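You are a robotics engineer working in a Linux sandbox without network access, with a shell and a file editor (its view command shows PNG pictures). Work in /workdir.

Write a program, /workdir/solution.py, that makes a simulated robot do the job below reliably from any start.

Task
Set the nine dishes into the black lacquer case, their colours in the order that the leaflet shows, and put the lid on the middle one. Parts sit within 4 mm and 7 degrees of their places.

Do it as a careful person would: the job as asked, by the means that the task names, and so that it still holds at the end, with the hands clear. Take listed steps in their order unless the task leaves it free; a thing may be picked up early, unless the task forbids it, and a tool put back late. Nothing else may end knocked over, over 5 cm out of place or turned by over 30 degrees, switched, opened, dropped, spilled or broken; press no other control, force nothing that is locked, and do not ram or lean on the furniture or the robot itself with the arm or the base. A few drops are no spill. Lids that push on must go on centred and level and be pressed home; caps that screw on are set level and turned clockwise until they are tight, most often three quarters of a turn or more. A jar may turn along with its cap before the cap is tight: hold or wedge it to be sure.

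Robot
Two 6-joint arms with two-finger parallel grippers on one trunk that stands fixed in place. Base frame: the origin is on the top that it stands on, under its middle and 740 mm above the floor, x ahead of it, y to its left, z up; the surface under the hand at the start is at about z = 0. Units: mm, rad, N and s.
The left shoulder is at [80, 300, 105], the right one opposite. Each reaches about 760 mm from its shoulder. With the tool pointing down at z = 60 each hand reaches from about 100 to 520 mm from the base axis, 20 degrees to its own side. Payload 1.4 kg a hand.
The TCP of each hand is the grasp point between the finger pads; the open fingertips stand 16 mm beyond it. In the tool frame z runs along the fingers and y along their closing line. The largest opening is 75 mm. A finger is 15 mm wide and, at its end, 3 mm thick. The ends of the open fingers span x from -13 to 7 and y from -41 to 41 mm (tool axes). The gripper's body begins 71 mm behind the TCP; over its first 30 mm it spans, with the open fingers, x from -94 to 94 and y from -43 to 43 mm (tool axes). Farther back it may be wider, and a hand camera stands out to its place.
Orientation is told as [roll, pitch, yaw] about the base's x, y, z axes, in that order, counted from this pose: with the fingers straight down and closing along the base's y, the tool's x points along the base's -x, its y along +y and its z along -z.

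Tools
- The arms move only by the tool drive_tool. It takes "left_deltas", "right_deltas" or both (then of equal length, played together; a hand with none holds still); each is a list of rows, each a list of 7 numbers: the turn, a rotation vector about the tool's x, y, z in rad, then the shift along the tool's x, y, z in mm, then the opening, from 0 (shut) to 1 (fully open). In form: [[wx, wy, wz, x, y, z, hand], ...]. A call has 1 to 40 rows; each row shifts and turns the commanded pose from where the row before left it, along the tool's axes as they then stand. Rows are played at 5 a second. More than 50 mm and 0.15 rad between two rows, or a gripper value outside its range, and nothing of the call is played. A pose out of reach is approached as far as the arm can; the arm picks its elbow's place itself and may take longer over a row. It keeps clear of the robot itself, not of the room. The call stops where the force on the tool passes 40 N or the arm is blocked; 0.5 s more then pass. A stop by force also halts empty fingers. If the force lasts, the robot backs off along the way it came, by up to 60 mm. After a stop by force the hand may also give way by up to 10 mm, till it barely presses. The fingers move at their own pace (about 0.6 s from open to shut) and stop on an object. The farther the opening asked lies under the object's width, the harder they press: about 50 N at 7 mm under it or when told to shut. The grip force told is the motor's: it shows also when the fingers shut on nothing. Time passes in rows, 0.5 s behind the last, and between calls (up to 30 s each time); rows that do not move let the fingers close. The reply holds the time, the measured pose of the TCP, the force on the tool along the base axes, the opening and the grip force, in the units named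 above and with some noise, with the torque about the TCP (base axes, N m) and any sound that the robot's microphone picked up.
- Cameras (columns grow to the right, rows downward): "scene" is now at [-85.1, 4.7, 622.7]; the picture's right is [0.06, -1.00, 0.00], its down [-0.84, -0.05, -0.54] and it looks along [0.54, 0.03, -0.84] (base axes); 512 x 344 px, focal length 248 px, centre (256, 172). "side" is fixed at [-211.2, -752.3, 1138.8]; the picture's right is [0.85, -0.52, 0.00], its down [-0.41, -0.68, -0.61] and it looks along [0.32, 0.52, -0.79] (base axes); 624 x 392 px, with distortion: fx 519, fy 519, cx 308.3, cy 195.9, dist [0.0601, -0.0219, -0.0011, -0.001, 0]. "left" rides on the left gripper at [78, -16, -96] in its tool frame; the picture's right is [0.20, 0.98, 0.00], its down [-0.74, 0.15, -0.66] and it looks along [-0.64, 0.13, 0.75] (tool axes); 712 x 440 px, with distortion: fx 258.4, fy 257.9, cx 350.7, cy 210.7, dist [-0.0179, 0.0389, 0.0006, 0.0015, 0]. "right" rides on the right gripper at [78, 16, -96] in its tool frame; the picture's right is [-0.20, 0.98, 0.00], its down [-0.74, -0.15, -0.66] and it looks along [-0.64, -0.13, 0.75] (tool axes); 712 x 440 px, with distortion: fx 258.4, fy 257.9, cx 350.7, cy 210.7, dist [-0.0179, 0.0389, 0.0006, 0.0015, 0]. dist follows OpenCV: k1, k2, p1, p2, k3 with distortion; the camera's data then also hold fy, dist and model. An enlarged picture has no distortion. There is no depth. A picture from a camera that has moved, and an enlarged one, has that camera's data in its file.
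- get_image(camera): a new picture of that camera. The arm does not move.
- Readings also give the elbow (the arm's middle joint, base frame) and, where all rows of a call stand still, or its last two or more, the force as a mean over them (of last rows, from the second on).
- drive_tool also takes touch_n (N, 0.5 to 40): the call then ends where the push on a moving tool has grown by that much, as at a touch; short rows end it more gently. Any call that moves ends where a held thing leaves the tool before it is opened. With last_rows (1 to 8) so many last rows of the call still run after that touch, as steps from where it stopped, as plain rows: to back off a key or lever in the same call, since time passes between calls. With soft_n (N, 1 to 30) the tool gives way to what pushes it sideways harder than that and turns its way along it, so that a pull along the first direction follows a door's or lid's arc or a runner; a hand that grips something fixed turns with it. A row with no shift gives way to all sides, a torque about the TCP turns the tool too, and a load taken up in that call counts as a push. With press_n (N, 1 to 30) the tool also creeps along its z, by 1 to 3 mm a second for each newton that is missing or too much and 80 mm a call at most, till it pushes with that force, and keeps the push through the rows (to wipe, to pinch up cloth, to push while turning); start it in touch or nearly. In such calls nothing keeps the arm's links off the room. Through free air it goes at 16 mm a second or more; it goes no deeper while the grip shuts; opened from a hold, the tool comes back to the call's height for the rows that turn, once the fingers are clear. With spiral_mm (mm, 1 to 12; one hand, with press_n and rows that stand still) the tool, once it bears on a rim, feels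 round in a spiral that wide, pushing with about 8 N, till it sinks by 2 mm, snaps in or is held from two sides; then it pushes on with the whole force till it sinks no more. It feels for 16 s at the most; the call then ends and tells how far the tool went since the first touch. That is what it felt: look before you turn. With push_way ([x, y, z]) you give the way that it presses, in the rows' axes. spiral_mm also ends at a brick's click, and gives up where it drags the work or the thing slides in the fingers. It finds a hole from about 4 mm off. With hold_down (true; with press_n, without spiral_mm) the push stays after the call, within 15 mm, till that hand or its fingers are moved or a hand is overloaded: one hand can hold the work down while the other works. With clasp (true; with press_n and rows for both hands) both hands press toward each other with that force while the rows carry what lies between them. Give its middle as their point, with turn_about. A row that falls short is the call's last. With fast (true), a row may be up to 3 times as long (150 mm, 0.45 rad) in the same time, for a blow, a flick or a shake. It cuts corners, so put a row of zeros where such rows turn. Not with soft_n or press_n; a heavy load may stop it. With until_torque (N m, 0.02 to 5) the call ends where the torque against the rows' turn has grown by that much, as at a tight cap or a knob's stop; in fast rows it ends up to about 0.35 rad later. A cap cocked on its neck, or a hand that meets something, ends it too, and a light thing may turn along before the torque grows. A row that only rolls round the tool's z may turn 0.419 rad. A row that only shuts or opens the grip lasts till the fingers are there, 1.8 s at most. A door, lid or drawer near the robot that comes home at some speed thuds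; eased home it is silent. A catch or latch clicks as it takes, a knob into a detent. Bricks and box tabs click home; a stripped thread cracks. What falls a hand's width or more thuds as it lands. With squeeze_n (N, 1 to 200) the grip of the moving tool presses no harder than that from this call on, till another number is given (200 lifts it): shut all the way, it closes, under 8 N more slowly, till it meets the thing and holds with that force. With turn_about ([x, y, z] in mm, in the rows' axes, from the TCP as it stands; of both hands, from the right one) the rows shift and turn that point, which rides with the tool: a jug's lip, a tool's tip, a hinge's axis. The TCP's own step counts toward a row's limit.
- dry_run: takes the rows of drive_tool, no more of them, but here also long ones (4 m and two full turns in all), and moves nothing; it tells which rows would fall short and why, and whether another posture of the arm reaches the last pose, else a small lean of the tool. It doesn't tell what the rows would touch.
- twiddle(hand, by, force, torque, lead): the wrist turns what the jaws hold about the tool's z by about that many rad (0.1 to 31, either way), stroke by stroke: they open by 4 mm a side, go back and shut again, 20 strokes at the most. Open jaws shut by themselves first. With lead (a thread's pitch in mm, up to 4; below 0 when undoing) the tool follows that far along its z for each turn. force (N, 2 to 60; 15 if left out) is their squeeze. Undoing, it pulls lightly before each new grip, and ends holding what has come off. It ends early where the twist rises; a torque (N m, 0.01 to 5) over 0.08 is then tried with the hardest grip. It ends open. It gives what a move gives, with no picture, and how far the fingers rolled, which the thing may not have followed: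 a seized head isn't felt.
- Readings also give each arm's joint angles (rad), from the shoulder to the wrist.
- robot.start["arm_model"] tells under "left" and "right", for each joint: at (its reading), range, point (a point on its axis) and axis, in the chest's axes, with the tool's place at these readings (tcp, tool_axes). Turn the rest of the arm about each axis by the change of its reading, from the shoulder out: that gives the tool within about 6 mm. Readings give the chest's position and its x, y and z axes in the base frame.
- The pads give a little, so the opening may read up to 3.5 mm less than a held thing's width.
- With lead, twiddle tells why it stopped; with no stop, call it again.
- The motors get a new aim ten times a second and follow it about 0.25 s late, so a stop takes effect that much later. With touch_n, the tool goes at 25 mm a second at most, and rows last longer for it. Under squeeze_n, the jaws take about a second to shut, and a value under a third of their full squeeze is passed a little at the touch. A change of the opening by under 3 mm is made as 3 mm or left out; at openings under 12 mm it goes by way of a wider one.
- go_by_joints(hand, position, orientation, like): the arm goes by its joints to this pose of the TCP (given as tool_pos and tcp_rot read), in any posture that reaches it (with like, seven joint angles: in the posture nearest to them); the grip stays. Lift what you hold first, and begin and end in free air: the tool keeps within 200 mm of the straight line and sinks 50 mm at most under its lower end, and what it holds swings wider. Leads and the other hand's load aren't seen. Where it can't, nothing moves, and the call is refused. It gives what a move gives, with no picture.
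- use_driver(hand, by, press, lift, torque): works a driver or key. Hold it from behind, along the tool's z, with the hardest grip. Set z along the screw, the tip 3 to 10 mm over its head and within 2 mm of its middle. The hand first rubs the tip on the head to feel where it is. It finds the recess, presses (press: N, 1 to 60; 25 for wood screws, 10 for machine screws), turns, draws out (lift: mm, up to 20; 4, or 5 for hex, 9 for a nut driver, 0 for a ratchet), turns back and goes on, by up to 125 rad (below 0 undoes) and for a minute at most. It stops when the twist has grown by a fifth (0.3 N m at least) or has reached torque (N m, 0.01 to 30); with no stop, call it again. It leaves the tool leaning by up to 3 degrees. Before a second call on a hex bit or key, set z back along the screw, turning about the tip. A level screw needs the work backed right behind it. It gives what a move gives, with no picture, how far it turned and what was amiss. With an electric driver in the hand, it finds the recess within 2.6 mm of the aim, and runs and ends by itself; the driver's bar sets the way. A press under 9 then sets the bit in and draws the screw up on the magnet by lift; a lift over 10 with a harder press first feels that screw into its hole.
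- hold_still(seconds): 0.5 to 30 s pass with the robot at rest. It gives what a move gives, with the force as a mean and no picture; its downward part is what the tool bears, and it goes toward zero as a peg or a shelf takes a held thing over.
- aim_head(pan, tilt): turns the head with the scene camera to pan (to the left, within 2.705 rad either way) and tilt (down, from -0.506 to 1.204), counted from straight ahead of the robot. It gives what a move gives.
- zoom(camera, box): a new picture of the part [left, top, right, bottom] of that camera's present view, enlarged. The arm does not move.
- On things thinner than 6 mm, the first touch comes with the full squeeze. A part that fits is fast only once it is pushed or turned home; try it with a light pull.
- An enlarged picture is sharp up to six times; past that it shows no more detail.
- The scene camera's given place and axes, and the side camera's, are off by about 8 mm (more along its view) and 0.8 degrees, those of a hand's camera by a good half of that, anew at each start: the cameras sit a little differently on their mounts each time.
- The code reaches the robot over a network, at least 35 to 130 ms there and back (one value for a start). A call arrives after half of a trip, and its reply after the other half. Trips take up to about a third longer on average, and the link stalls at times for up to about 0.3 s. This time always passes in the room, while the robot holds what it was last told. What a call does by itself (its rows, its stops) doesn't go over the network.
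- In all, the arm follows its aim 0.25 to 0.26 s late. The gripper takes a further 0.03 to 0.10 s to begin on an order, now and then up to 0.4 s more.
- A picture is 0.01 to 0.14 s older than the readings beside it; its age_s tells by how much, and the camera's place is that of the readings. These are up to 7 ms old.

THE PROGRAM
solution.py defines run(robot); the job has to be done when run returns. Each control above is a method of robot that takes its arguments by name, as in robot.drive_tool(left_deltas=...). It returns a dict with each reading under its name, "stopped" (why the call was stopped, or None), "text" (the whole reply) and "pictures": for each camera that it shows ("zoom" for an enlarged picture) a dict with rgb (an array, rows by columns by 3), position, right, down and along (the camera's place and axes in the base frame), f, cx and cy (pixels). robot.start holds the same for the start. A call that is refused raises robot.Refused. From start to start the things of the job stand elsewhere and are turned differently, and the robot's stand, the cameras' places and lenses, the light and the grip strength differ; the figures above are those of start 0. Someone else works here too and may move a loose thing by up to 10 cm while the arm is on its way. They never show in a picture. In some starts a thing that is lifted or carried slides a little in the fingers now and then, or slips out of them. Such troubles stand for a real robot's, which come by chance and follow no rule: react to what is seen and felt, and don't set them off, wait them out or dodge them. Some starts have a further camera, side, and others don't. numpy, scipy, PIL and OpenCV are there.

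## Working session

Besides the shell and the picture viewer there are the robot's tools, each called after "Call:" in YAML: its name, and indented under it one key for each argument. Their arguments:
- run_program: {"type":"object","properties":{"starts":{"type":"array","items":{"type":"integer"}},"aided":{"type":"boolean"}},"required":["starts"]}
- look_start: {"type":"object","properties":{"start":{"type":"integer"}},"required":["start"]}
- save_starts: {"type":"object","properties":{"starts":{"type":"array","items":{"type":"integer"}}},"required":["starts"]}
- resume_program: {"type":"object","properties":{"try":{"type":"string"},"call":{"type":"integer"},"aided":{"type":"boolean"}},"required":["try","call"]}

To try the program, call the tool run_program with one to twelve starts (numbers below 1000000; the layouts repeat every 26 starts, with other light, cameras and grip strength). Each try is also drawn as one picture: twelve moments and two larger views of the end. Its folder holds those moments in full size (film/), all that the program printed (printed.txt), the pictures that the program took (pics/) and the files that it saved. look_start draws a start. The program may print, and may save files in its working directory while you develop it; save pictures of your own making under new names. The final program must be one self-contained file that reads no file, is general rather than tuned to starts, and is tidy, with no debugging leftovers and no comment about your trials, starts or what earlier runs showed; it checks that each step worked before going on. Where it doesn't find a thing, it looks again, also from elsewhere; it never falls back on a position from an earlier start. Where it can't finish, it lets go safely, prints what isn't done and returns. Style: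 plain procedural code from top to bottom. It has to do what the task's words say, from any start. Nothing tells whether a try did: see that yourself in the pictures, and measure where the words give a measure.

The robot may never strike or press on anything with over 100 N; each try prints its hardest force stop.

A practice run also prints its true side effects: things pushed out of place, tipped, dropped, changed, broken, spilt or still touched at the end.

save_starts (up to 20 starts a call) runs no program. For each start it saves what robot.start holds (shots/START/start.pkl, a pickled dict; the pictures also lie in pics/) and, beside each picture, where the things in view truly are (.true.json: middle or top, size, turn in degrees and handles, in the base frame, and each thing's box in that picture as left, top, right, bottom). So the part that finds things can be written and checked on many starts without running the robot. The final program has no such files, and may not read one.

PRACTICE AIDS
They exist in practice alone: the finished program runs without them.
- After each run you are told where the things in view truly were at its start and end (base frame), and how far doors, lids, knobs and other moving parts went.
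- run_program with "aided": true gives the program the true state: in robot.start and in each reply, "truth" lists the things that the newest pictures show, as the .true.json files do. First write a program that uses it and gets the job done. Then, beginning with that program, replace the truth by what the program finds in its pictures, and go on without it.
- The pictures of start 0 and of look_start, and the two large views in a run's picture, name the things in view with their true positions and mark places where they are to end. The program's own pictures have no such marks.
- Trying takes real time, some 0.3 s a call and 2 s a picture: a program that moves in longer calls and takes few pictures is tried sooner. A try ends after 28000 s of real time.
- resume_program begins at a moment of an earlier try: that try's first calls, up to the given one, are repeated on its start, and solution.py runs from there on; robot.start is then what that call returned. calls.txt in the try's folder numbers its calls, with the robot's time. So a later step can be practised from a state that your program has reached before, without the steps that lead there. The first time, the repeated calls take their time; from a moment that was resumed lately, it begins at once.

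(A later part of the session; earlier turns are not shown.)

```bash
cd /workdir && cat src/d_kin.py src/e_motion.py
```

```text
# ---------------------------------------------------------------- the arms' geometry

JOINTS = [0, 1, 3, 4, 5, 6]
DOWN = np.diag([-1.0, 1.0, -1.0])


def chain_of(start, side):
    """An arm's joints as lines of the base frame, and its tool's pose, at one set of readings."""
    model = start["arm_model"][side]
    chest = np.array(start["chest position"], float)
    axes = unit(np.array(model["axis"], float)[JOINTS])
    points = np.array(model["point"], float)[JOINTS] + chest
    twists = np.zeros((6, 4, 4))
    twists[:, :3, :3] = np.cross(np.eye(3), axes[:, None])
    twists[:, :3, 3] = np.cross(points, axes)
    tool_axes = Rotation.from_matrix(np.array(model["tool_axes"]).T).as_matrix()
    return {"at": np.array(model["at"])[JOINTS], "range": np.array(model["range"])[JOINTS], "axes": axes,
            "points": points, "twists": twists, "tool": frame(np.array(model["tcp"]) + chest, tool_axes)}


def links_at(chain, joints):
    """How far each link has moved at these joint angles, which may come as a stack."""
    moved, links = np.eye(4), []
    for twist, angle in zip(chain["twists"], np.moveaxis(joints - chain["at"], -1, 0)[..., None, None]):
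        moved = moved @ (np.eye(4) + np.sin(angle) * twist + (1 - np.cos(angle)) * (twist @ twist))
        links.append(moved)
    return np.stack(links, -3)


def tool_at(chain, joints):
    return links_at(chain, joints)[..., -1, :, :] @ chain["tool"]


def jacobian_at(chain, joints):
    """The tool's pose, and its shift and turn in the base frame for a turn of each joint."""
    links = links_at(chain, joints)
    tool = links[..., -1, :, :] @ chain["tool"]
    axes = (links[..., :3, :3] @ chain["axes"][..., None])[..., 0]
    points = (links[..., :3, :3] @ chain["points"][..., None])[..., 0] + links[..., :3, 3]
    columns = np.concatenate([np.cross(axes, tool[..., None, :3, 3] - points), axes], -1)
    return tool, np.swapaxes(columns, -1, -2)


def joints_for(chain, poses):
    """The joint angles that put the tool at each pose; not numbers where it is out of reach."""
    wrist = poses[..., :3, 3] - 44 * poses[..., :3, 0] - 166 * poses[..., :3, 2] - chain["points"][0]
    bearing = np.arctan2(wrist[..., 1], wrist[..., 0])
    yaw = np.arctan2(-poses[..., 0, 1], poses[..., 1, 1])
    joints = np.zeros(bearing.shape + (6,)) + [0, 0.7, 1.4, 1.0, np.pi / 2, 0]
    joints[..., 0] = bearing * np.sign(chain["axes"][0, 2])
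    joints[..., 5] = wrapped(yaw - bearing) * np.sign(chain["axes"][5, 2])
    lever = np.array([1, 1, 1, 200, 200, 200])
    for _ in range(16):
        tool, jacobian = jacobian_at(chain, joints)
        twist = np.cross(tool[..., :3, :3], poses[..., :3, :3], axis=-2).sum(-1) / 2
        miss = np.concatenate([poses[..., :3, 3] - tool[..., :3, 3], twist], -1) * lever
        if np.abs(miss).max() < 0.01:
            break
        rows = np.swapaxes(jacobian, -1, -2) * lever
        step = np.linalg.solve(rows @ np.swapaxes(rows, -1, -2) + 20 * np.eye(6), rows @ miss[..., None])[..., 0]
        joints += step / np.maximum(1, np.abs(step).max(-1, keepdims=True) / 0.4)
    return np.where(np.abs(miss).max(-1, keepdims=True) < 0.1, joints, np.nan)


def leeway(chain, joints):
    """How far the joints stay from the ends of their ranges."""
    room = np.minimum(joints - chain["range"][:, 0], chain["range"][:, 1] - joints).min(-1)
    return np.nan_to_num(room, nan=-1.0)


def pointing_down(place, yaw, tilt=0.0):
    """A tool pose with the fingers down; a tilt leans the hand towards its camera."""
    return frame(place, turn([0, 0, yaw]) @ DOWN @ turn([0, -tilt, 0]))


def read_pose(reply, side):
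    return frame(reply[side + "_tool_pos"], Rotation.from_euler("xyz", reply[side + "_tcp_rot"]).as_matrix() @ DOWN)


# ---------------------------------------------------------------- moving the arms

FRICTION = np.array([0.005, 0.017, 0.009, 0.010, 0.011, 0.007])
INNER_RADIUS, CARRY_HEIGHT = 260.0, 72.0
HAND_CORNERS = np.array([[x, y, z] for x in (-94, -47, 0, 47, 94) for y in (-43, 43) for z in (-71, -101)]
                        + [[105, y, z] for y in (-40, 40) for z in (-85, -125)]
                        + [[x, y, -200] for x in (-50, 80) for y in (-45, 45)], float)


def arm_of(robot, side):
    """All that is kept about an arm. Its errors are six joint offsets and a shift of its foot."""
    chain, pose = chain_of(robot.start, side), read_pose(robot.start, side)
    joints = joints_for(chain, pose)
    return {"robot": robot, "side": side, "chain": chain, "joints": joints, "aim": joints, "sent": pose,
            "lead": np.array([-FRICTION, FRICTION]), "hand": 1.0, "opening": robot.start[side + "_opening"],
            "errors": np.zeros(9), "doubt": np.diag(np.r_[0.02, 0.02, 0.02, 0.04, 0.04, 0.05, 7, 7, 2] ** 2),
            "mount": inverse(pose) @ view_of(robot.start["pictures"][side])["pose"], "held": None, "grip": None,
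            "adrift": False, "obstacles": []}


def tool_of(arm, joints=None, errors=None):
    """Where the tool truly is at these readings, as far as the arm's errors are known."""
    errors = arm["errors"] if errors is None else errors
    return frame(errors[6:]) @ tool_at(arm["chain"], (arm["joints"] if joints is None else joints) + errors[:6])


def readings_for(arm, poses):
    return joints_for(arm["chain"], frame(-arm["errors"][6:]) @ poses) - arm["errors"][:6]


def learn_errors(arm, seen, known):
    """Refine the arm's errors from a thing that its camera has seen at another pose than is known."""
    in_tool = inverse(tool_of(arm)) @ seen
    effect = np.array([step_between(seen, tool_of(arm, errors=arm["errors"] + change) @ in_tool)
                       for change in 1e-4 * np.eye(9)]).T / 1e-4
    miss = step_between(seen, known)
    spread = effect @ arm["doubt"] @ effect.T + np.diag(np.r_[2.5, 2.5, 2.5, 0.02, 0.02, 0.015] ** 2)
    if miss @ np.linalg.solve(spread, miss) < 30:
        gain = arm["doubt"] @ effect.T @ np.linalg.inv(spread)
        arm["errors"] = arm["errors"] + gain @ miss
        arm["doubt"] = arm["doubt"] - gain @ effect @ arm["doubt"]
    return tool_of(arm) @ in_tool


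def clearance(arm, tools):
    """How far the hand keeps from the tall things round it, at each of these tool poses."""
    corners = HAND_CORNERS @ np.swapaxes(tools[..., :3, :3], -1, -2) + tools[..., None, :3, 3]
    gaps = [(corners @ planes[:, :3].T + planes[:, 3]).max(-1).min(-1) for planes in arm["obstacles"]]
    return np.min(gaps + [np.full(tools.shape[:-2], 100.0)], 0)


def take_readings(arm, reply):
    arm["joints"] = joints_for(arm["chain"], read_pose(reply, arm["side"]))
    arm["opening"] = reply[arm["side"] + "_opening"]


def send(arm, aims, **options):
    """Drive through these joint aims; tells whether all of them were played."""
    rows = []
    for pose in tool_at(arm["chain"], np.array(aims)):
        step = step_between(arm["sent"], pose)
        rows.append([*step[3:].tolist(), *step[:3].tolist(), arm["hand"]])
        arm["sent"] = pose
    arm["aim"] = aims[-1]
    for first in range(0, len(rows), 40):
        reply = arm["robot"].drive_tool(**{arm["side"] + "_deltas": rows[first:first + 40]}, **options)
        take_readings(arm, reply)
        if reply["stopped"]:
            arm["aim"], arm["sent"], arm["adrift"] = arm["joints"], read_pose(reply, arm["side"]), True
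            return False
    return True


def regain_aim(arm):
    """After a stop the commanded pose is not known; a small move by the joints sets it anew."""
    pose = tool_at(arm["chain"], arm["joints"])
    angles = Rotation.from_matrix(pose[:3, :3] @ DOWN).as_euler("xyz")
    try:
        reply = arm["robot"].go_by_joints(hand=arm["side"], position=pose[:3, 3].tolist(), orientation=angles.tolist(),
                                          like=np.insert(arm["joints"], 2, 0).tolist())
    except arm["robot"].Refused:
        return
    arm["aim"], arm["sent"], arm["adrift"] = arm["joints"], pose, bool(reply["stopped"])
    take_readings(arm, reply)


def follow(arm, path, free=True):
    """Take the joints along a path. Each is aimed ahead by the lead that its friction asks for."""
    aims, aim, last, way = [], arm["aim"], arm["joints"], np.zeros(6, int)
    moved = np.zeros(6, bool)
    for joints in path:
        moving = np.abs(joints - last) > 0.0015
        way = np.where(moving, joints > last, way)
        last = np.where(moving, joints, last)
        moved |= moving
        aim = np.where(moved, joints + arm["lead"][way, np.arange(6)], aim)
        aims.append(np.clip(aim, *arm["chain"]["range"].T))
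    played = send(arm, aims)
    if played and free:
        arm["lead"][way, np.arange(6)] += 0.4 * moved * np.clip(path[-1] - arm["joints"], -0.008, 0.008)
    return played


def eased(length, pace):
    """The shares of a way at which its rows end, with a soft start and stop."""
    count = int(1.5 * length / pace) + 2
    share = np.arange(1, count + 1) / count
    return share * share * (3 - 2 * share)


def glide(arm, goal, pace=8.0, free=True):
    """Move the tool along a straight line, by at most pace mm a row."""
    start = tool_of(arm)
    step = step_between(start, goal)
    shares = eased(max(np.linalg.norm(step[:3]), 200 * np.linalg.norm(step[3:])), pace)
    path = readings_for(arm, np.array([nudged(start, step * share) for share in shares]))
    return leeway(arm["chain"], path).min() > -0.02 and follow(arm, path, free)


def way_across(arm, start, goal, shares, bulge):
    """Tool poses from start to goal: straight but for a bulge, round the arm's foot and within the wrist's range."""
    foot = arm["chain"]["points"][0, :2]
    ends = np.array([start[:2, 3], goal[:2, 3]]) - foot
    bearings, radii = np.arctan2(ends[:, 1], ends[:, 0]), np.linalg.norm(ends, axis=1)
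    yaws = bearings + wrapped(np.array([yaw_of(pose[:3, :3] @ DOWN) for pose in (start, goal)]) - bearings)
    first, last = (turn([0, 0, -yaw]) @ pose[:3, :3] for yaw, pose in zip(yaws, (start, goal)))
    lean = turn_of(last @ first.T)
    poses = []
    for share in shares:
        bearing, radius, roll, height = (a + (b - a) * share for a, b in
                                         (bearings, radii, yaws - bearings, (start[2, 3], goal[2, 3])))
        sweep = bearings[1] - bearings[0] + 1e-9
        chord = radii.prod() * np.sin(sweep) / (radii[0] * np.sin(sweep * share) + radii[1] * np.sin(sweep * (1 - share)))
        radius = max(min(radius, chord), min(radius, INNER_RADIUS)) if abs(sweep) < 3 else radius
        radius += bulge * np.sin(np.pi * share)
        place = np.r_[foot + radius * np.array([np.cos(bearing), np.sin(bearing)]), height]
        poses.append(frame(place, turn([0, 0, bearing + roll]) @ turn(lean * share) @ first))
    return np.array(poses)


def best_way(arm, start, goal):
    """The room that the best way across leaves to the tall things and to the joints' ends, and that way's bulge."""
    ways = []
    for bulge in (0, -30, 30, -70, 70):
        poses = way_across(arm, start, goal, np.linspace(0, 1, 17), bulge)
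        room = min(clearance(arm, poses).min(), 500 * (leeway(arm["chain"], readings_for(arm, poses)).min() + 0.04), 20)
        ways.append((room - abs(bulge) / 30, bulge))
    return max(ways)


def swing(arm, goal):
    """Move the raised tool across to another raised pose."""
    start = tool_of(arm)
    bulge = best_way(arm, start, goal)[1]
    rough = way_across(arm, start, goal, np.linspace(0, 1, 13), bulge)
    steps = np.array([step_between(a, b) for a, b in zip(rough, rough[1:])])
    length = 12 * max(np.linalg.norm(steps[:, :3], axis=1).max(), 300 * np.linalg.norm(steps[:, 3:], axis=1).max())
    path = readings_for(arm, way_across(arm, start, goal, eased(length, 24.0 if arm["held"] else 34.0), bulge))
    return leeway(arm["chain"], path).min() > -0.05 and follow(arm, path)


def set_fingers(arm, opening, squeeze=None):
    arm["hand"] = float(np.clip(opening / 75, 0, 1))
    send(arm, [arm["aim"]] * 5, **({"squeeze_n": squeeze} if squeeze else {}))


def raised(pose, by):
    return frame([0, 0, by]) @ pose




def lift_clear(arm):
    """Raise the hand till its fingers, or what they hold, pass over the dishes."""
    tool = tool_of(arm)
    low = (tool @ inverse(arm["grip"]))[2, 3] if arm["held"] else tool[2, 3] - 16
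    if low < CARRY_HEIGHT - 8:
        glide(arm, raised(tool, CARRY_HEIGHT + 8 * (arm["held"] is None) - low))


def aside(arm, bearing, radius, tilt):
    """A raised tool pose at a distance from the arm's foot; the bearing counts from ahead to the arm's own side."""
    bearing *= 1 if arm["side"] == "left" else -1
    place = arm["chain"]["points"][0] * [1, 1, 0] + [radius * np.cos(bearing), radius * np.sin(bearing), 135]
    return pointing_down(place, bearing, tilt)


def park(arm):
    """Take the empty hand out of the way and out of the scene camera's sight."""
    goal = aside(arm, 1.9, 350, 0.3)
    if np.linalg.norm(tool_of(arm)[:3, 3] - goal[:3, 3]) > 40:
        lift_clear(arm)
        arm["hand"] = 1.0
        swing(arm, goal)
    if arm["adrift"]:
        regain_aim(arm)
```

```bash
cd /workdir && cat src/g_plan.py src/h_handling.py
```

```text
# ---------------------------------------------------------------- choosing an arm and a grip

TILTS = np.repeat([0.0, 0.15, 0.3, 0.45], 2)
TIP_HEIGHTS = {"ring": 17.0, "bowl": 39.5, "lid": 17.0}


def grip_on(kind, yaw, tilt):
    """The tool's pose in a part's frame: across a ring dish's ends, on the bowl's wall or on the lid's knob."""
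    tool = pointing_down([0, 0, 0], yaw, tilt)
    tips = UP * (TIP_HEIGHTS[kind] + 6 * np.sin(tilt))
    if kind == "bowl":
        tips[1] += BOWL_RADIUS - BOWL_WALL / 2
    else:
        tips += unit(tool[:3, 0] * [1, 1, 0]) * (3.5 - 10 * np.tan(tilt))
    return frame(tips - 16 * tool[:3, 2]) @ tool


def grips_on(kind):
    return np.array([grip_on(kind, np.pi * index, tilt) for index, tilt in enumerate(TILTS)])


def place_of(index):
    """Where a part belongs in the case: the ring from the near side round to the right, the bowl, the lid."""
    if index < 8:
        return upright([0, 0, CASE_FLOOR], index * EIGHTH) @ frame([0, -RING_RADIUS, 0])
    return frame([0, 0, CASE_FLOOR + (BOWL_HEIGHT - LID_PLUG) * (index == 9)])


def twins(kind, pose):
    """All the poses in which a thing looks and fits the same."""
    return np.array([pose @ upright([0, 0, 0], index * EIGHTH) for index in range(1 if kind == "ring" else 8)])


def carried(pose):
    """A part's pose, raised to where it passes over the others."""
    return raised(pose, max(CARRY_HEIGHT - pose[2, 3], 28))


def comfort(arm, kind, poses):
    """For each pose of a part and each grip, how well the arm can take or set it there; under 0 if it cannot."""
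    low = poses[:, None] @ grips_on(kind)
    high = low.copy()
    high[..., 2, 3] += np.maximum(CARRY_HEIGHT - poses[:, None, 2, 3], 30)
    tools = np.array([low, high])
    room = np.minimum(leeway(arm["chain"], readings_for(arm, tools)) - 0.07, (clearance(arm, tools) - 12) / 150).min(0)
    return np.where(room > 0, np.minimum(room, 0.2) + 0.01 * room + 0.2 * (0.5 - TILTS), -1)


def best_move(world, part, starts, goals):
    """The best arm and grip to carry a part from one of its start poses to one of the goals, or None."""
    moves, grips = [], grips_on(part["kind"])
    for arm in world["arms"]:
        here, there = comfort(arm, part["kind"], starts), comfort(arm, part["kind"], goals)
        for index, worth in enumerate(np.minimum(here.max(0), there.max(0))):
            if worth > 0:
                moves.append({"merit": worth - 0.1 * part["failed"].count((arm["side"], index)), "arm": arm, "index": index,
                              "grip": grips[index], "start": starts[here[:, index].argmax()], "goal": goals[there[:, index].argmax()]})
    for move in sorted(moves, key=lambda move: -move["merit"]):
        if best_way(move["arm"], carried(move["start"]) @ move["grip"], carried(move["goal"]) @ move["grip"])[0] > 8:
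            return move
    return None


def poses_on(spot):
    return np.array([upright(spot, yaw) for yaw in np.arange(16) * EIGHTH / 2])


def relay_move(world, part, goals, spots):
    """A move to a free spot from which the part can be taken anew and brought to its goal, or None."""
    kind = part["kind"]
    onward = [comfort(arm, kind, goals).max(0) for arm in world["arms"]]
    for spot in spots:
        poses = poses_on(spot)
        worth = np.max([np.minimum(comfort(arm, kind, poses), later).max(1) for arm, later in zip(world["arms"], onward)], 0)
        if worth.max() > 0.15:
            move = best_move(world, part, twins(kind, part["pose"]), poses[worth > 0.15])
            if move is not None:
                return move
    return None


# ---------------------------------------------------------------- looking with a hand's camera

def calibrate_camera(arm):
    """Find how the hand's camera truly sits from where the fingers show in its picture."""
    picture = arm["robot"].get_image(camera=arm["side"])["pictures"][arm["side"]]
    view = view_of(picture, arm["mount"])
    pose, quality, _ = locate(view, fingers_shape(arm["opening"]), np.eye(4), spread_of(4.5, 0.007))
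    if quality > 0.7:
        arm["mount"] = inverse(pose) @ arm["mount"]
    return quality > 0.7


def hand_view(arm):
    picture = arm["robot"].get_image(camera=arm["side"])["pictures"][arm["side"]]
    tool = tool_of(arm)
    view = view_of(picture, tool @ arm["mount"])
    view["blocks"] = [planes_of(carry(tool, solid)) for solid in fingers_shape(arm["opening"])["solids"]]
    return view


def behind(view, shape, pose):
    """The view with one more thing that may hide others."""
    return view | {"blocks": view["blocks"] + blocks_at(shape, pose)}


def sight(view, shape, prior, spreads):
    """A thing's pose in a view, sought ever wider round the prior; None where it does not show."""
    for spread in spreads:
        pose, quality, _ = locate(view, shape, prior, spread)
        if quality > 0.47 + 0.014 * spread[0]:
            return pose
    return None


def filled_case(world, without=None):
    """The case with all that sits in it, as one shape."""
    return joined([(SHAPES["case"], np.eye(4))] + [(SHAPES[part["kind"]], part["seat"]) for part in world["parts"]
                                                   if part["seat"] is not None and part is not without])


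def looks_like(world, part, tint, margin):
    """Whether no other part of the same kind has a colour that is nearer to this one by the margin."""
    nearest = min(np.linalg.norm(tint - other["tint"]) for other in world["parts"] if other["kind"] == part["kind"])
    return np.linalg.norm(tint - part["tint"]) < nearest + margin


def grips_right(arm):
    """Whether the fingers stand as far apart as the held part is wide."""
    width = WIDTHS[arm["held"]["kind"]]
    return abs(arm["opening"] - width) < min(4, 0.7 * width)


def look_at_held(arm, view):
    """Measure anew how the part lies in the fingers, since it may slide; tells whether it is still there."""
    shape, tool = SHAPES[arm["held"]["kind"]], tool_of(arm)
    before = tool @ inverse(arm["grip"])
    near, far = (locate(view, shape, before, np.array(spread))
                 for spread in ([1.5, 0.7, 1.5, 0.03, 0.03, 0.015], [6, 1, 6, 0.04, 0.15, 0.04]))
    pose, quality, _ = far if far[1] > near[1] + 0.15 else near
    if quality < 0.35 or not grips_right(arm):
        return False
    arm["grip"] = inverse(pose) @ tool
    return True


def look_into_case(world, arm, case, spreads):
    """The case's pose as the hand's camera sees it past the held part; None if either is missing."""
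    view = hand_view(arm)
    held = behind(view, SHAPES[arm["held"]["kind"]], tool_of(arm) @ inverse(arm["grip"]))
    case = sight(held, filled_case(world), case, spreads)
    if case is None or not look_at_held(arm, behind(view, filled_case(world), case)):
        return None
    return case


# ---------------------------------------------------------------- taking and placing

WIDTHS = {"ring": 56.5, "bowl": 2.6, "lid": 16.0}
OPENINGS = {"ring": 75.0, "bowl": 20.0, "lid": 45.0}
HOVER = {"ring": 29.0, "bowl": 19.0, "lid": 28.0}
STAGES = {"ring": [(46, 2.6), (19, 2.2), (7, 1.5), (-2, 1.7)], "bowl": [(46, 2.6), (22, 2.4), (7, 1.3), (-2, 1.5)],
          "lid": [(13, 1.2), (-4, 2.0)]}
SQUEEZE = 45


def corner_miss(kind, pose, goal):
    """How far the corners of a part's foot stand sideways from where they should."""
    foot = SHAPES[kind]["hull"] * [1, 1, 0]
    return np.linalg.norm((carry(pose, foot) - carry(goal, foot))[:, :2], axis=1).max()


def take(world, arm, part, pose, grip):
    """Grip a part and lift it; tells whether the hand holds it."""
    kind, shape = part["kind"], SHAPES[part["kind"]]
    arm["hand"] = OPENINGS[kind] / 75
    if not swing(arm, raised(pose, max(CARRY_HEIGHT - 10 - pose[2, 3], 42)) @ grip):
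        return False
    others, nearby = filled_case(world), inverse(pose) @ world["case"]
    view = behind(hand_view(arm), others, pose @ nearby)
    seen = sight(view, shape, pose, [spread_of(8, 0.06), spread_of(16, 0.12)])
    tint = None if seen is None else food_tint(view, kind, seen)
    if seen is None or (tint is not None and not looks_like(world, part, tint, 0.25)):
        return False
    pose = learn_errors(arm, seen, pose)
    for above, limit in ((HOVER[kind], 3.0), (0, 2.0)):
        for _ in range(3):
            glide(arm, pose @ frame([0, 0, above]) @ grip)
            pose = sight(behind(hand_view(arm), others, pose @ nearby), shape, pose, [spread_of(3, 0.03), spread_of(8, 0.1)])
            if pose is None:
                return False
            miss = np.linalg.norm(step_between(pose @ frame([0, 0, above]) @ grip, tool_of(arm))[:3])
            if miss < limit:
                break
        if miss > 2.5 * limit:
            return False
    set_fingers(arm, 0, SQUEEZE)
    arm["held"], arm["grip"] = part, inverse(pose) @ tool_of(arm)
    if not grips_right(arm):
        let_go(arm)
        return False
    glide(arm, carried(pose) @ arm["grip"], 12.0)
    return look_at_held(arm, hand_view(arm))


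def let_go(arm):
    """Ease off, open the fingers and draw the hand up from the part."""
    part = arm["held"]
    part["pose"] = tool_of(arm) @ inverse(arm["grip"])
    send(arm, [arm["joints"] + arm["lead"].mean(0)] * 2)
    set_fingers(arm, max(WIDTHS[part["kind"]] + 13, arm["opening"] + 8))
    arm["held"] = None
    glide(arm, raised(tool_of(arm), HOVER[part["kind"]] + 8))


def lower_onto(arm, pose):
    """Lower the held part towards a pose, step by step till something bears it, and let go."""
    for above in (48, 36, 24, 14, 6, 0, -6, -12, -18):
        glide(arm, raised(pose, above) @ arm["grip"], 5.0, False)
        if (tool_of(arm) @ inverse(arm["grip"]))[2, 3] > pose[2, 3] + above + 5 + max(above, 0) / 6:
            break
    let_go(arm)


def set_down(arm, pose):
    """Stand the held part on a free spot of the table or of a board; tells whether the hand got there."""
    if not swing(arm, carried(pose) @ arm["grip"]) or not look_at_held(arm, hand_view(arm)):
        return False
    lower_onto(arm, pose)
    return True


def set_in(world, arm, place):
    """Lower the held part into its place, lining it up on the way; gives the pose in the case where it is left, or None."""
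    kind = arm["held"]["kind"]
    if not swing(arm, carried(world["case"] @ place) @ arm["grip"]):
        return None
    case = look_into_case(world, arm, world["case"], [spread_of(6, 0.03), spread_of(14, 0.07)])
    if case is None:
        return None
    case = learn_errors(arm, case, world["case"])
    stage, last, setbacks = 0, len(STAGES[kind]) - 1, 0
    for attempt in range(24):
        above, limit = STAGES[kind][stage]
        glide(arm, case @ raised(place, above) @ arm["grip"], 5.0, stage < last)
        case = look_into_case(world, arm, case, [spread_of(1.5, 0.012), spread_of(5, 0.03)])
        if case is None:
            return None
        now = inverse(case) @ tool_of(arm) @ inverse(arm["grip"])
        lined_up = corner_miss(kind, now, place) < limit * (1 + attempt / 20)
        height = now[2, 3] - place[2, 3]
        if stage == last and lined_up and height < 2 + attempt / 15:
            break
        if stage == last or height > above + 6:
            setbacks += 1
            stage = max(stage - 1 - setbacks // 3 * 2, 0)
        elif lined_up:
            stage += 1
    else:
        return None
    let_go(arm)
    view = hand_view(arm)
    case = sight(behind(view, SHAPES[kind], case @ now), filled_case(world), case, [spread_of(2, 0.015), spread_of(5, 0.03)])
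    if case is None:
        return now
    pose = sight(behind(view, filled_case(world), case), SHAPES[kind], case @ now, [spread_of(2, 0.03), spread_of(5, 0.1)])
    return now if pose is None else inverse(case) @ pose
```

```bash
cd /workdir && cat src/i_survey.py src/j_main.py
```

```text
# ---------------------------------------------------------------- surveying the table

HEAD_AIMS = [(0.0, 0.92), (0.25, 0.8), (-0.25, 0.8)]
COUNTS = {"ring": 8, "bowl": 1, "lid": 1}
STAND_HEIGHT = 7.0
FAIR, CLEAR = 0.7, 0.84


def scene_view(world):
    view = view_of(world["robot"].get_image(camera="scene")["pictures"]["scene"])
    return view | {"pose": view["pose"] @ world["mount"]}


def close_view(world, middle, half_width):
    """An enlarged picture of the scene camera round a point."""
    wide = world["wide"]
    half = half_width * wide["focal"][0] / carry(inverse(wide["pose"]), middle)[2] * np.array([1, 0.68])
    centre = np.clip(project(wide, middle), half, wide["rgb"].shape[1::-1] - half)
    reply = world["robot"].zoom(camera="scene", box=np.r_[centre - half, centre + half].round(1).clip(0).tolist())
    return view_of(reply["pictures"]["zoom"], wide["pose"])


def aim_head(world, pan, tilt):
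    world["robot"].aim_head(pan=pan, tilt=tilt)
    world["wide"] = scene_view(world)


def calibrate_head(world):
    """Find how the scene camera truly sits: the arms' plates are known, and the case stands level with them."""
    wide = world["wide"]
    told = wide["pose"]
    pose, quality, _ = locate(wide, joined([(SHAPES["plates"], inverse(told))]), told, spread_of(8, 0.014, rise=12))
    if quality > FAIR:
        wide["pose"] = told @ inverse(pose) @ told
    middle = np.array([290.0, 0, 0])
    case = case_in(world, close_view(world, middle, 260), middle)
    if case is not None and quality > FAIR:
        pivot = frame([(PLATE_BACK + PLATE_FRONT) / 2, 0, 0])
        pitch = turn([0, case[2, 3] / (case[0, 3] - pivot[0, 3]), 0])
        wide["pose"] = pivot @ frame(axes=pitch) @ inverse(pivot) @ wide["pose"]
    world["mount"] = inverse(told) @ wide["pose"]


def lookouts(world, first=None):
    """Views that together cover the table, each with the point round which to search it. The last are the hands'."""
    if first is not None:
        yield close_view(world, first + 20 * UP, 170), first * [1, 1, 0]
    for y in (380, -380, 0):
        middle = np.array([280.0, y, 0])
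        yield close_view(world, middle, 270), middle
    arms = sorted(world["arms"], key=lambda arm: 0 if first is None else -first[1] * arm["chain"]["points"][0, 1])
    for bearing, radius in ((1.1, 200), (0.6, 200), (1.5, 170), (0, 200), (-0.7, 200), (0.8, 330), (0.3, 330)):
        for arm in arms:
            goal = aside(arm, bearing, radius, 0)
            if clearance(arm, goal) > 20 and swing(arm, goal):
                view = hand_view(arm)
                yield view, point_under(view, view["centre"] * [1, 0.6], 0)


def case_in(world, view, centre):
    """The case's pose in a view, turned as little as may be from how it was known; None if it does not show."""
    shape, best, merit = filled_case(world), None, FAIR - 0.1
    for guess in likely_poses(view, shape, centre, 2 * np.pi, 8):
        pose, quality, _ = locate(view, shape, guess, spread_of(5, 0.02, 0.05, 8))
        quality -= 0.04 * abs(wrapped(yaw_of(pose) - yaw_of(world["case"])))
        if quality > merit:
            best, merit = pose, quality
    return best


def find_case(world):
    """Find where the case stands now; gives the view in which it shows, or None."""
    for view, centre in lookouts(world, world["case"][:3, 3]):
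        pose, quality, _ = locate(view, filled_case(world), world["case"], spread_of(3, 0.02, 0.03, 6))
        if quality < CLEAR - 0.04:
            pose = case_in(world, view, centre)
        if pose is not None:
            world["case"] = upright(slid_to(view, pose, 0)[:3, 3], yaw_of(pose))
            return view
    return None


def sighting(world, view, kind, guess):
    """A part of this kind near a guessed pose, with its colour and how clearly it shows; or None."""
    shape = SHAPES[kind]
    view = behind(view, filled_case(world), world["case"])
    view["blocks"].append(world["leaflet"])
    pose, quality, _ = locate(view, shape, guess, spread_of(5, 0.1, 0.08, 6))
    rim = carry(pose, shape["hull"][len(shape["hull"]) // 2:])
    tint = food_tint(view, kind, pose)
    covered = hidden(view["pose"][:3, 3], rim, view["blocks"]).sum()
    if quality < FAIR or tint is None or covered > 1 or not in_picture(view, project(view, rim)).all():
        return None
    if kind == "lid" and tint[2] > tint_of(np.percentile(view["rgb"], 75, (0, 1)))[2] - 0.35:
        return None
    if abs(pose[2, 3] - guess[2, 3]) < 22:
        pose = slid_to(view, pose, guess[2, 3])
    return {"kind": kind, "pose": pose, "quality": quality - 0.08 * covered, "tint": tint}


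def sightings(world, kinds, first=None):
    """The loose parts of these kinds that have shown so far, the clearest first; anew after each lookout."""
    seen = []
    taken = [world["case"] @ part["seat"] for part in world["parts"] if part["seat"] is not None and part["kind"] in kinds]
    for view, centre in lookouts(world, None if first is None else first[:3, 3]):
        for kind in kinds:
            guesses = likely_poses(view, SHAPES[kind], centre + STAND_HEIGHT * UP, 2 * np.pi if kind == "ring" else EIGHTH,
                                   2 * COUNTS[kind] + 1)
            seen += [sighting(world, view, kind, guess) for guess in guesses + [first] * (first is not None)]
        kept = []
        for thing in sorted(filter(None, seen), key=lambda thing: -thing["quality"]):
            if all(np.linalg.norm((thing["pose"] - pose)[:2, 3]) > 42 for pose in taken + [other["pose"] for other in kept]):
                kept.append(thing)
        yield kept


def find_all_parts(world):
    """The eight ring dishes, the bowl and the lid, in lists by kind; None if one of them does not show."""
    for seen in sightings(world, list(COUNTS)):
        found = {kind: [thing for thing in seen if thing["kind"] == kind][:count] for kind, count in COUNTS.items()}
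        complete = all(len(found[kind]) == count for kind, count in COUNTS.items())
        if complete and all(thing["quality"] > CLEAR for things in found.values() for thing in things):
            break
    return found if complete else None


def find_part(world, part):
    """Find where a part stands now, by its shape and colour; tells whether it shows."""
    for seen in sightings(world, [part["kind"]], part["pose"]):
        found = [thing for thing in seen
                 if looks_like(world, part, thing["tint"], 0.05) and np.linalg.norm(thing["tint"] - part["tint"]) < 0.55]
        if found and found[0]["quality"] > CLEAR - 0.04:
            break
    if found:
        part["pose"] = found[0]["pose"]
    return bool(found)


def read_leaflet(world):
    """The colours that the leaflet shows round the ring, or None. It also notes the room that the leaflet takes."""
    for index, aim in enumerate(HEAD_AIMS):
        if index:
            aim_head(world, *aim)
        page = find_page(world["wide"])
        if page is None:
            continue
        view = close_view(world, carry(page, [0, PAGE_SIZE[1] / 2, 0]), 270)
        page = locate(view, SHAPES["page"], page, spread_of(3, 0.01))[0]
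        figure = figure_on(view, page)
        if figure is None:
            continue
        tints = figure_tints(close_view(world, carry(page, [*figure[:2], 0]), 120), page, figure)
        corners = carry(page, SHAPES["page"]["hull"])
        world["leaflet"] = planes_of(np.r_[corners, corners[:2] + LEAFLET_DEPTH * unit(page[:3, 1] * [1, 1, 0])])
        if index:
            aim_head(world, *HEAD_AIMS[0])
        return tints
    return None


def standardised(tints):
    """Colours measured against their own range, since print is duller than food.

    Lightness counts only above the mean: the drawing hatches dark food with pale lines.
    """
    return np.maximum((tints - tints.mean(0)) / tints.std(0), [-np.inf, -np.inf, 0])


def in_leaflet_order(dishes, printed):
    """The dishes in the order of the printed colours."""
    unlike = standardised(printed)[:, None] - standardised(np.array([dish["tint"] for dish in dishes]))
    return [dishes[index] for index in linear_sum_assignment((unlike ** 2).sum(2))[1]]


def free_spots(world, part):
    """Spots with room for a part and the fingers; first those near the part that look bare and flat."""
    view = scene_view(world)
    grid = np.stack(np.meshgrid(np.arange(40, 500, 2.5), np.arange(-500, 501, 2.5), [4], indexing="ij"), -1)[:, :, 0]
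    tone = cv2.GaussianBlur(sample(view["tone"], project(view, grid)), (0, 0), 1.2)
    bare = np.linalg.norm(np.gradient(tone, axis=(0, 1)), axis=(0, 3)) < 4
    room = 2.5 * cv2.distanceTransform(np.uint8(bare), cv2.DIST_L2, 5)[::10, ::10].ravel()
    spots = grid[::10, ::10].reshape(-1, 3)
    if lean_of(part["pose"]) < 0.05:
        spots, room = np.r_[spots, [[*part["pose"][:2, 3], 4]]], np.r_[room, 50]
    keep = (spots[:, 0] > 110) & (spots[:, 0] < 430) & (np.abs(spots[:, 1]) < np.where(spots[:, 0] > 230, 480, 200))
    keep &= np.linalg.norm(spots - world["case"][:3, 3], axis=1) > CASE_RADIUS + 65
    keep &= ~hidden(UP * 1000, spots + [60, 0, 5], [world["leaflet"]])
    for other in world["parts"]:
        if other is not part and other["seat"] is None:
            keep &= np.linalg.norm(spots - other["pose"][:3, 3], axis=1) > 100
    cost = np.linalg.norm(spots - part["pose"][:3, 3], axis=1) + 20 * np.maximum(48 - room, 0)
    return spots[keep][np.argsort(cost[keep])]


# ---------------------------------------------------------------- the job

ROUNDS = 36


def place_for(world, part):
    """Where a part is to sit, in the case's frame; the lid goes where the bowl truly is."""
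    if part["kind"] == "lid":
        return raised(world["parts"][8]["seat"], BOWL_HEIGHT - LID_PLUG)
    return place_of(part["index"])


def sits_well(pose, place, limit):
    miss = step_between(place, pose)
    return np.linalg.norm(miss[:2]) < limit and abs(miss[2]) < limit + 0.5 and np.linalg.norm(miss[3:]) < 0.025 * limit


def check_seats(world, view):
    """Give up the seat of a part that no longer sits in its place and that the fingers can still get at."""
    inside = [part for part in world["parts"]
              if part["seat"] is not None or np.linalg.norm((part["pose"] - world["case"])[:2, 3]) < CASE_RADIUS]
    case = locate(view, filled_case(world), world["case"], spread_of(3, 0.02, 0.03, 6))[0]
    for part in inside:
        if part["seat"] is None or part["kind"] != inside[-1]["kind"]:
            continue
        shape = SHAPES[part["kind"]]
        rim = frame(shape["hull"][-1] * UP)
        place = min(twins(part["kind"], place_for(world, part)), key=lambda twin: np.abs(twin - part["seat"]).sum())
        pose, quality, _ = locate(behind(view, filled_case(world, part), case), shape, case @ part["seat"],
                                  spread_of(2.5, 0.04, 0.04, 3))
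        pose = inverse(case) @ slid_to(view, pose @ rim, (case @ place @ rim)[2, 3]) @ inverse(rim)
        part["pose"] = world["case"] @ pose
        if quality < 0.5 or not sits_well(pose, place, 3.4 + 0.5 * part["settings"]):
            part["seat"] = None


def put_aside(world, move):
    """Stand the held part, which cannot go into the case now, on a free spot or else back where it was."""
    arm, part = move["arm"], move["arm"]["held"]
    if arm["opening"] < WIDTHS[part["kind"]] - 8:
        arm["held"] = None
        return
    lift_clear(arm)
    refuges = []
    for spot in free_spots(world, part):
        worth = comfort(arm, part["kind"], poses_on(spot))[:, move["index"]]
        if worth.max() > 0.15:
            refuges.append(poses_on(spot)[worth.argmax()])
            break
    for pose in refuges + [move["start"]]:
        if swing(arm, carried(pose) @ arm["grip"]):
            break
    else:
        pose = frame(tool_of(arm)[:3, 3] * [1, 1, 0], (tool_of(arm) @ inverse(arm["grip"]))[:3, :3])
    lower_onto(arm, pose)


def bring(world, part):
    """One go at a part: into its place, or to a spot from where it can get there. False if no arm has a way."""
    kind = part["kind"]
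    goals = twins(kind, world["case"] @ place_for(world, part))
    direct = best_move(world, part, twins(kind, part["pose"]), goals)
    move = direct or relay_move(world, part, goals, free_spots(world, part))
    if move is None:
        return False
    arm, place = move["arm"], inverse(world["case"]) @ move["goal"]
    done = take(world, arm, part, move["start"], move["grip"])
    if done and direct:
        pose = set_in(world, arm, place)
        done = pose is not None and sits_well(pose, place, 2.6 + 0.3 * part["settings"])
        if pose is not None:
            part["pose"], part["settings"] = world["case"] @ pose, part["settings"] + 1
        if done:
            part["seat"] = upright([*pose[:2, 3], place[2, 3]], yaw_of(pose))
    elif done:
        done = set_down(arm, move["goal"])
    if not done:
        part["failed"].append((arm["side"], move["index"]))
    if arm["held"]:
        put_aside(world, move)
    park(arm)
    return True


def park_both(world):
    for arm in world["arms"]:
        park(arm)


def get_ready(world):
    """Calibrate the cameras, read the leaflet and find the things; gives what is amiss, or None."""
    for arm in world["arms"]:
        calibrated = calibrate_camera(arm)
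        park(arm)
        if not calibrated:
            calibrate_camera(arm)
    aim_head(world, *HEAD_AIMS[0])
    calibrate_head(world)
    printed = read_leaflet(world)
    if printed is None:
        return "the leaflet cannot be read"
    for arm, other in zip(world["arms"], world["arms"][::-1]):
        feet = (octagon(45) + [30, 0], octagon(55) + other["chain"]["points"][0, :2])
        arm["obstacles"] = [world["leaflet"]] + [planes_of(prism(foot, 0, 400)) for foot in feet]
    if find_case(world) is None:
        return "the case is not to be seen"
    park_both(world)
    found = find_all_parts(world)
    if found is None:
        return "not all the dishes and the lid are to be seen"
    names = [f"ring dish {number}" for number in range(1, 9)] + ["the middle dish", "the lid"]
    for index, thing in enumerate(in_leaflet_order(found["ring"], printed) + found["bowl"] + found["lid"]):
        world["parts"].append(thing | {"name": names[index], "index": index, "seat": None, "failed": [], "settings": 0})
    return None


def fill_case(world):
    """Set the parts in, in their order, and check the case after each; gives what is amiss, or None."""
    for _ in range(ROUNDS):
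        park_both(world)
        view = find_case(world)
        if view is None:
            return "the case is not to be seen"
        check_seats(world, view)
        part = next((part for part in world["parts"] if part["seat"] is None), None)
        if part is None:
            return None
        park_both(world)
        if not find_part(world, part):
            return f"{part['name']} is not to be seen standing upright"
        park_both(world)
        if not bring(world, part):
            return f"no arm can bring {part['name']} to its place"
    return "too many goes went wrong"


def run(robot):
    world = {"robot": robot, "arms": [arm_of(robot, side) for side in ("left", "right")], "parts": [],
             "mount": np.eye(4), "case": upright([310, 0, 0], -np.pi / 2)}
    try:
        amiss = get_ready(world) or fill_case(world)
        park_both(world)
    except robot.Refused as refusal:
        amiss = f"the robot refused a call ({refusal})"
    if amiss:
        left = [part["name"] for part in world["parts"] if part["seat"] is None] or ["everything"]
        print(f"Not done: {amiss}. Still to be set in: {', '.join(left)}.")
    else:
        print("Done: the nine dishes are in the case and the lid is on the middle one.")
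```

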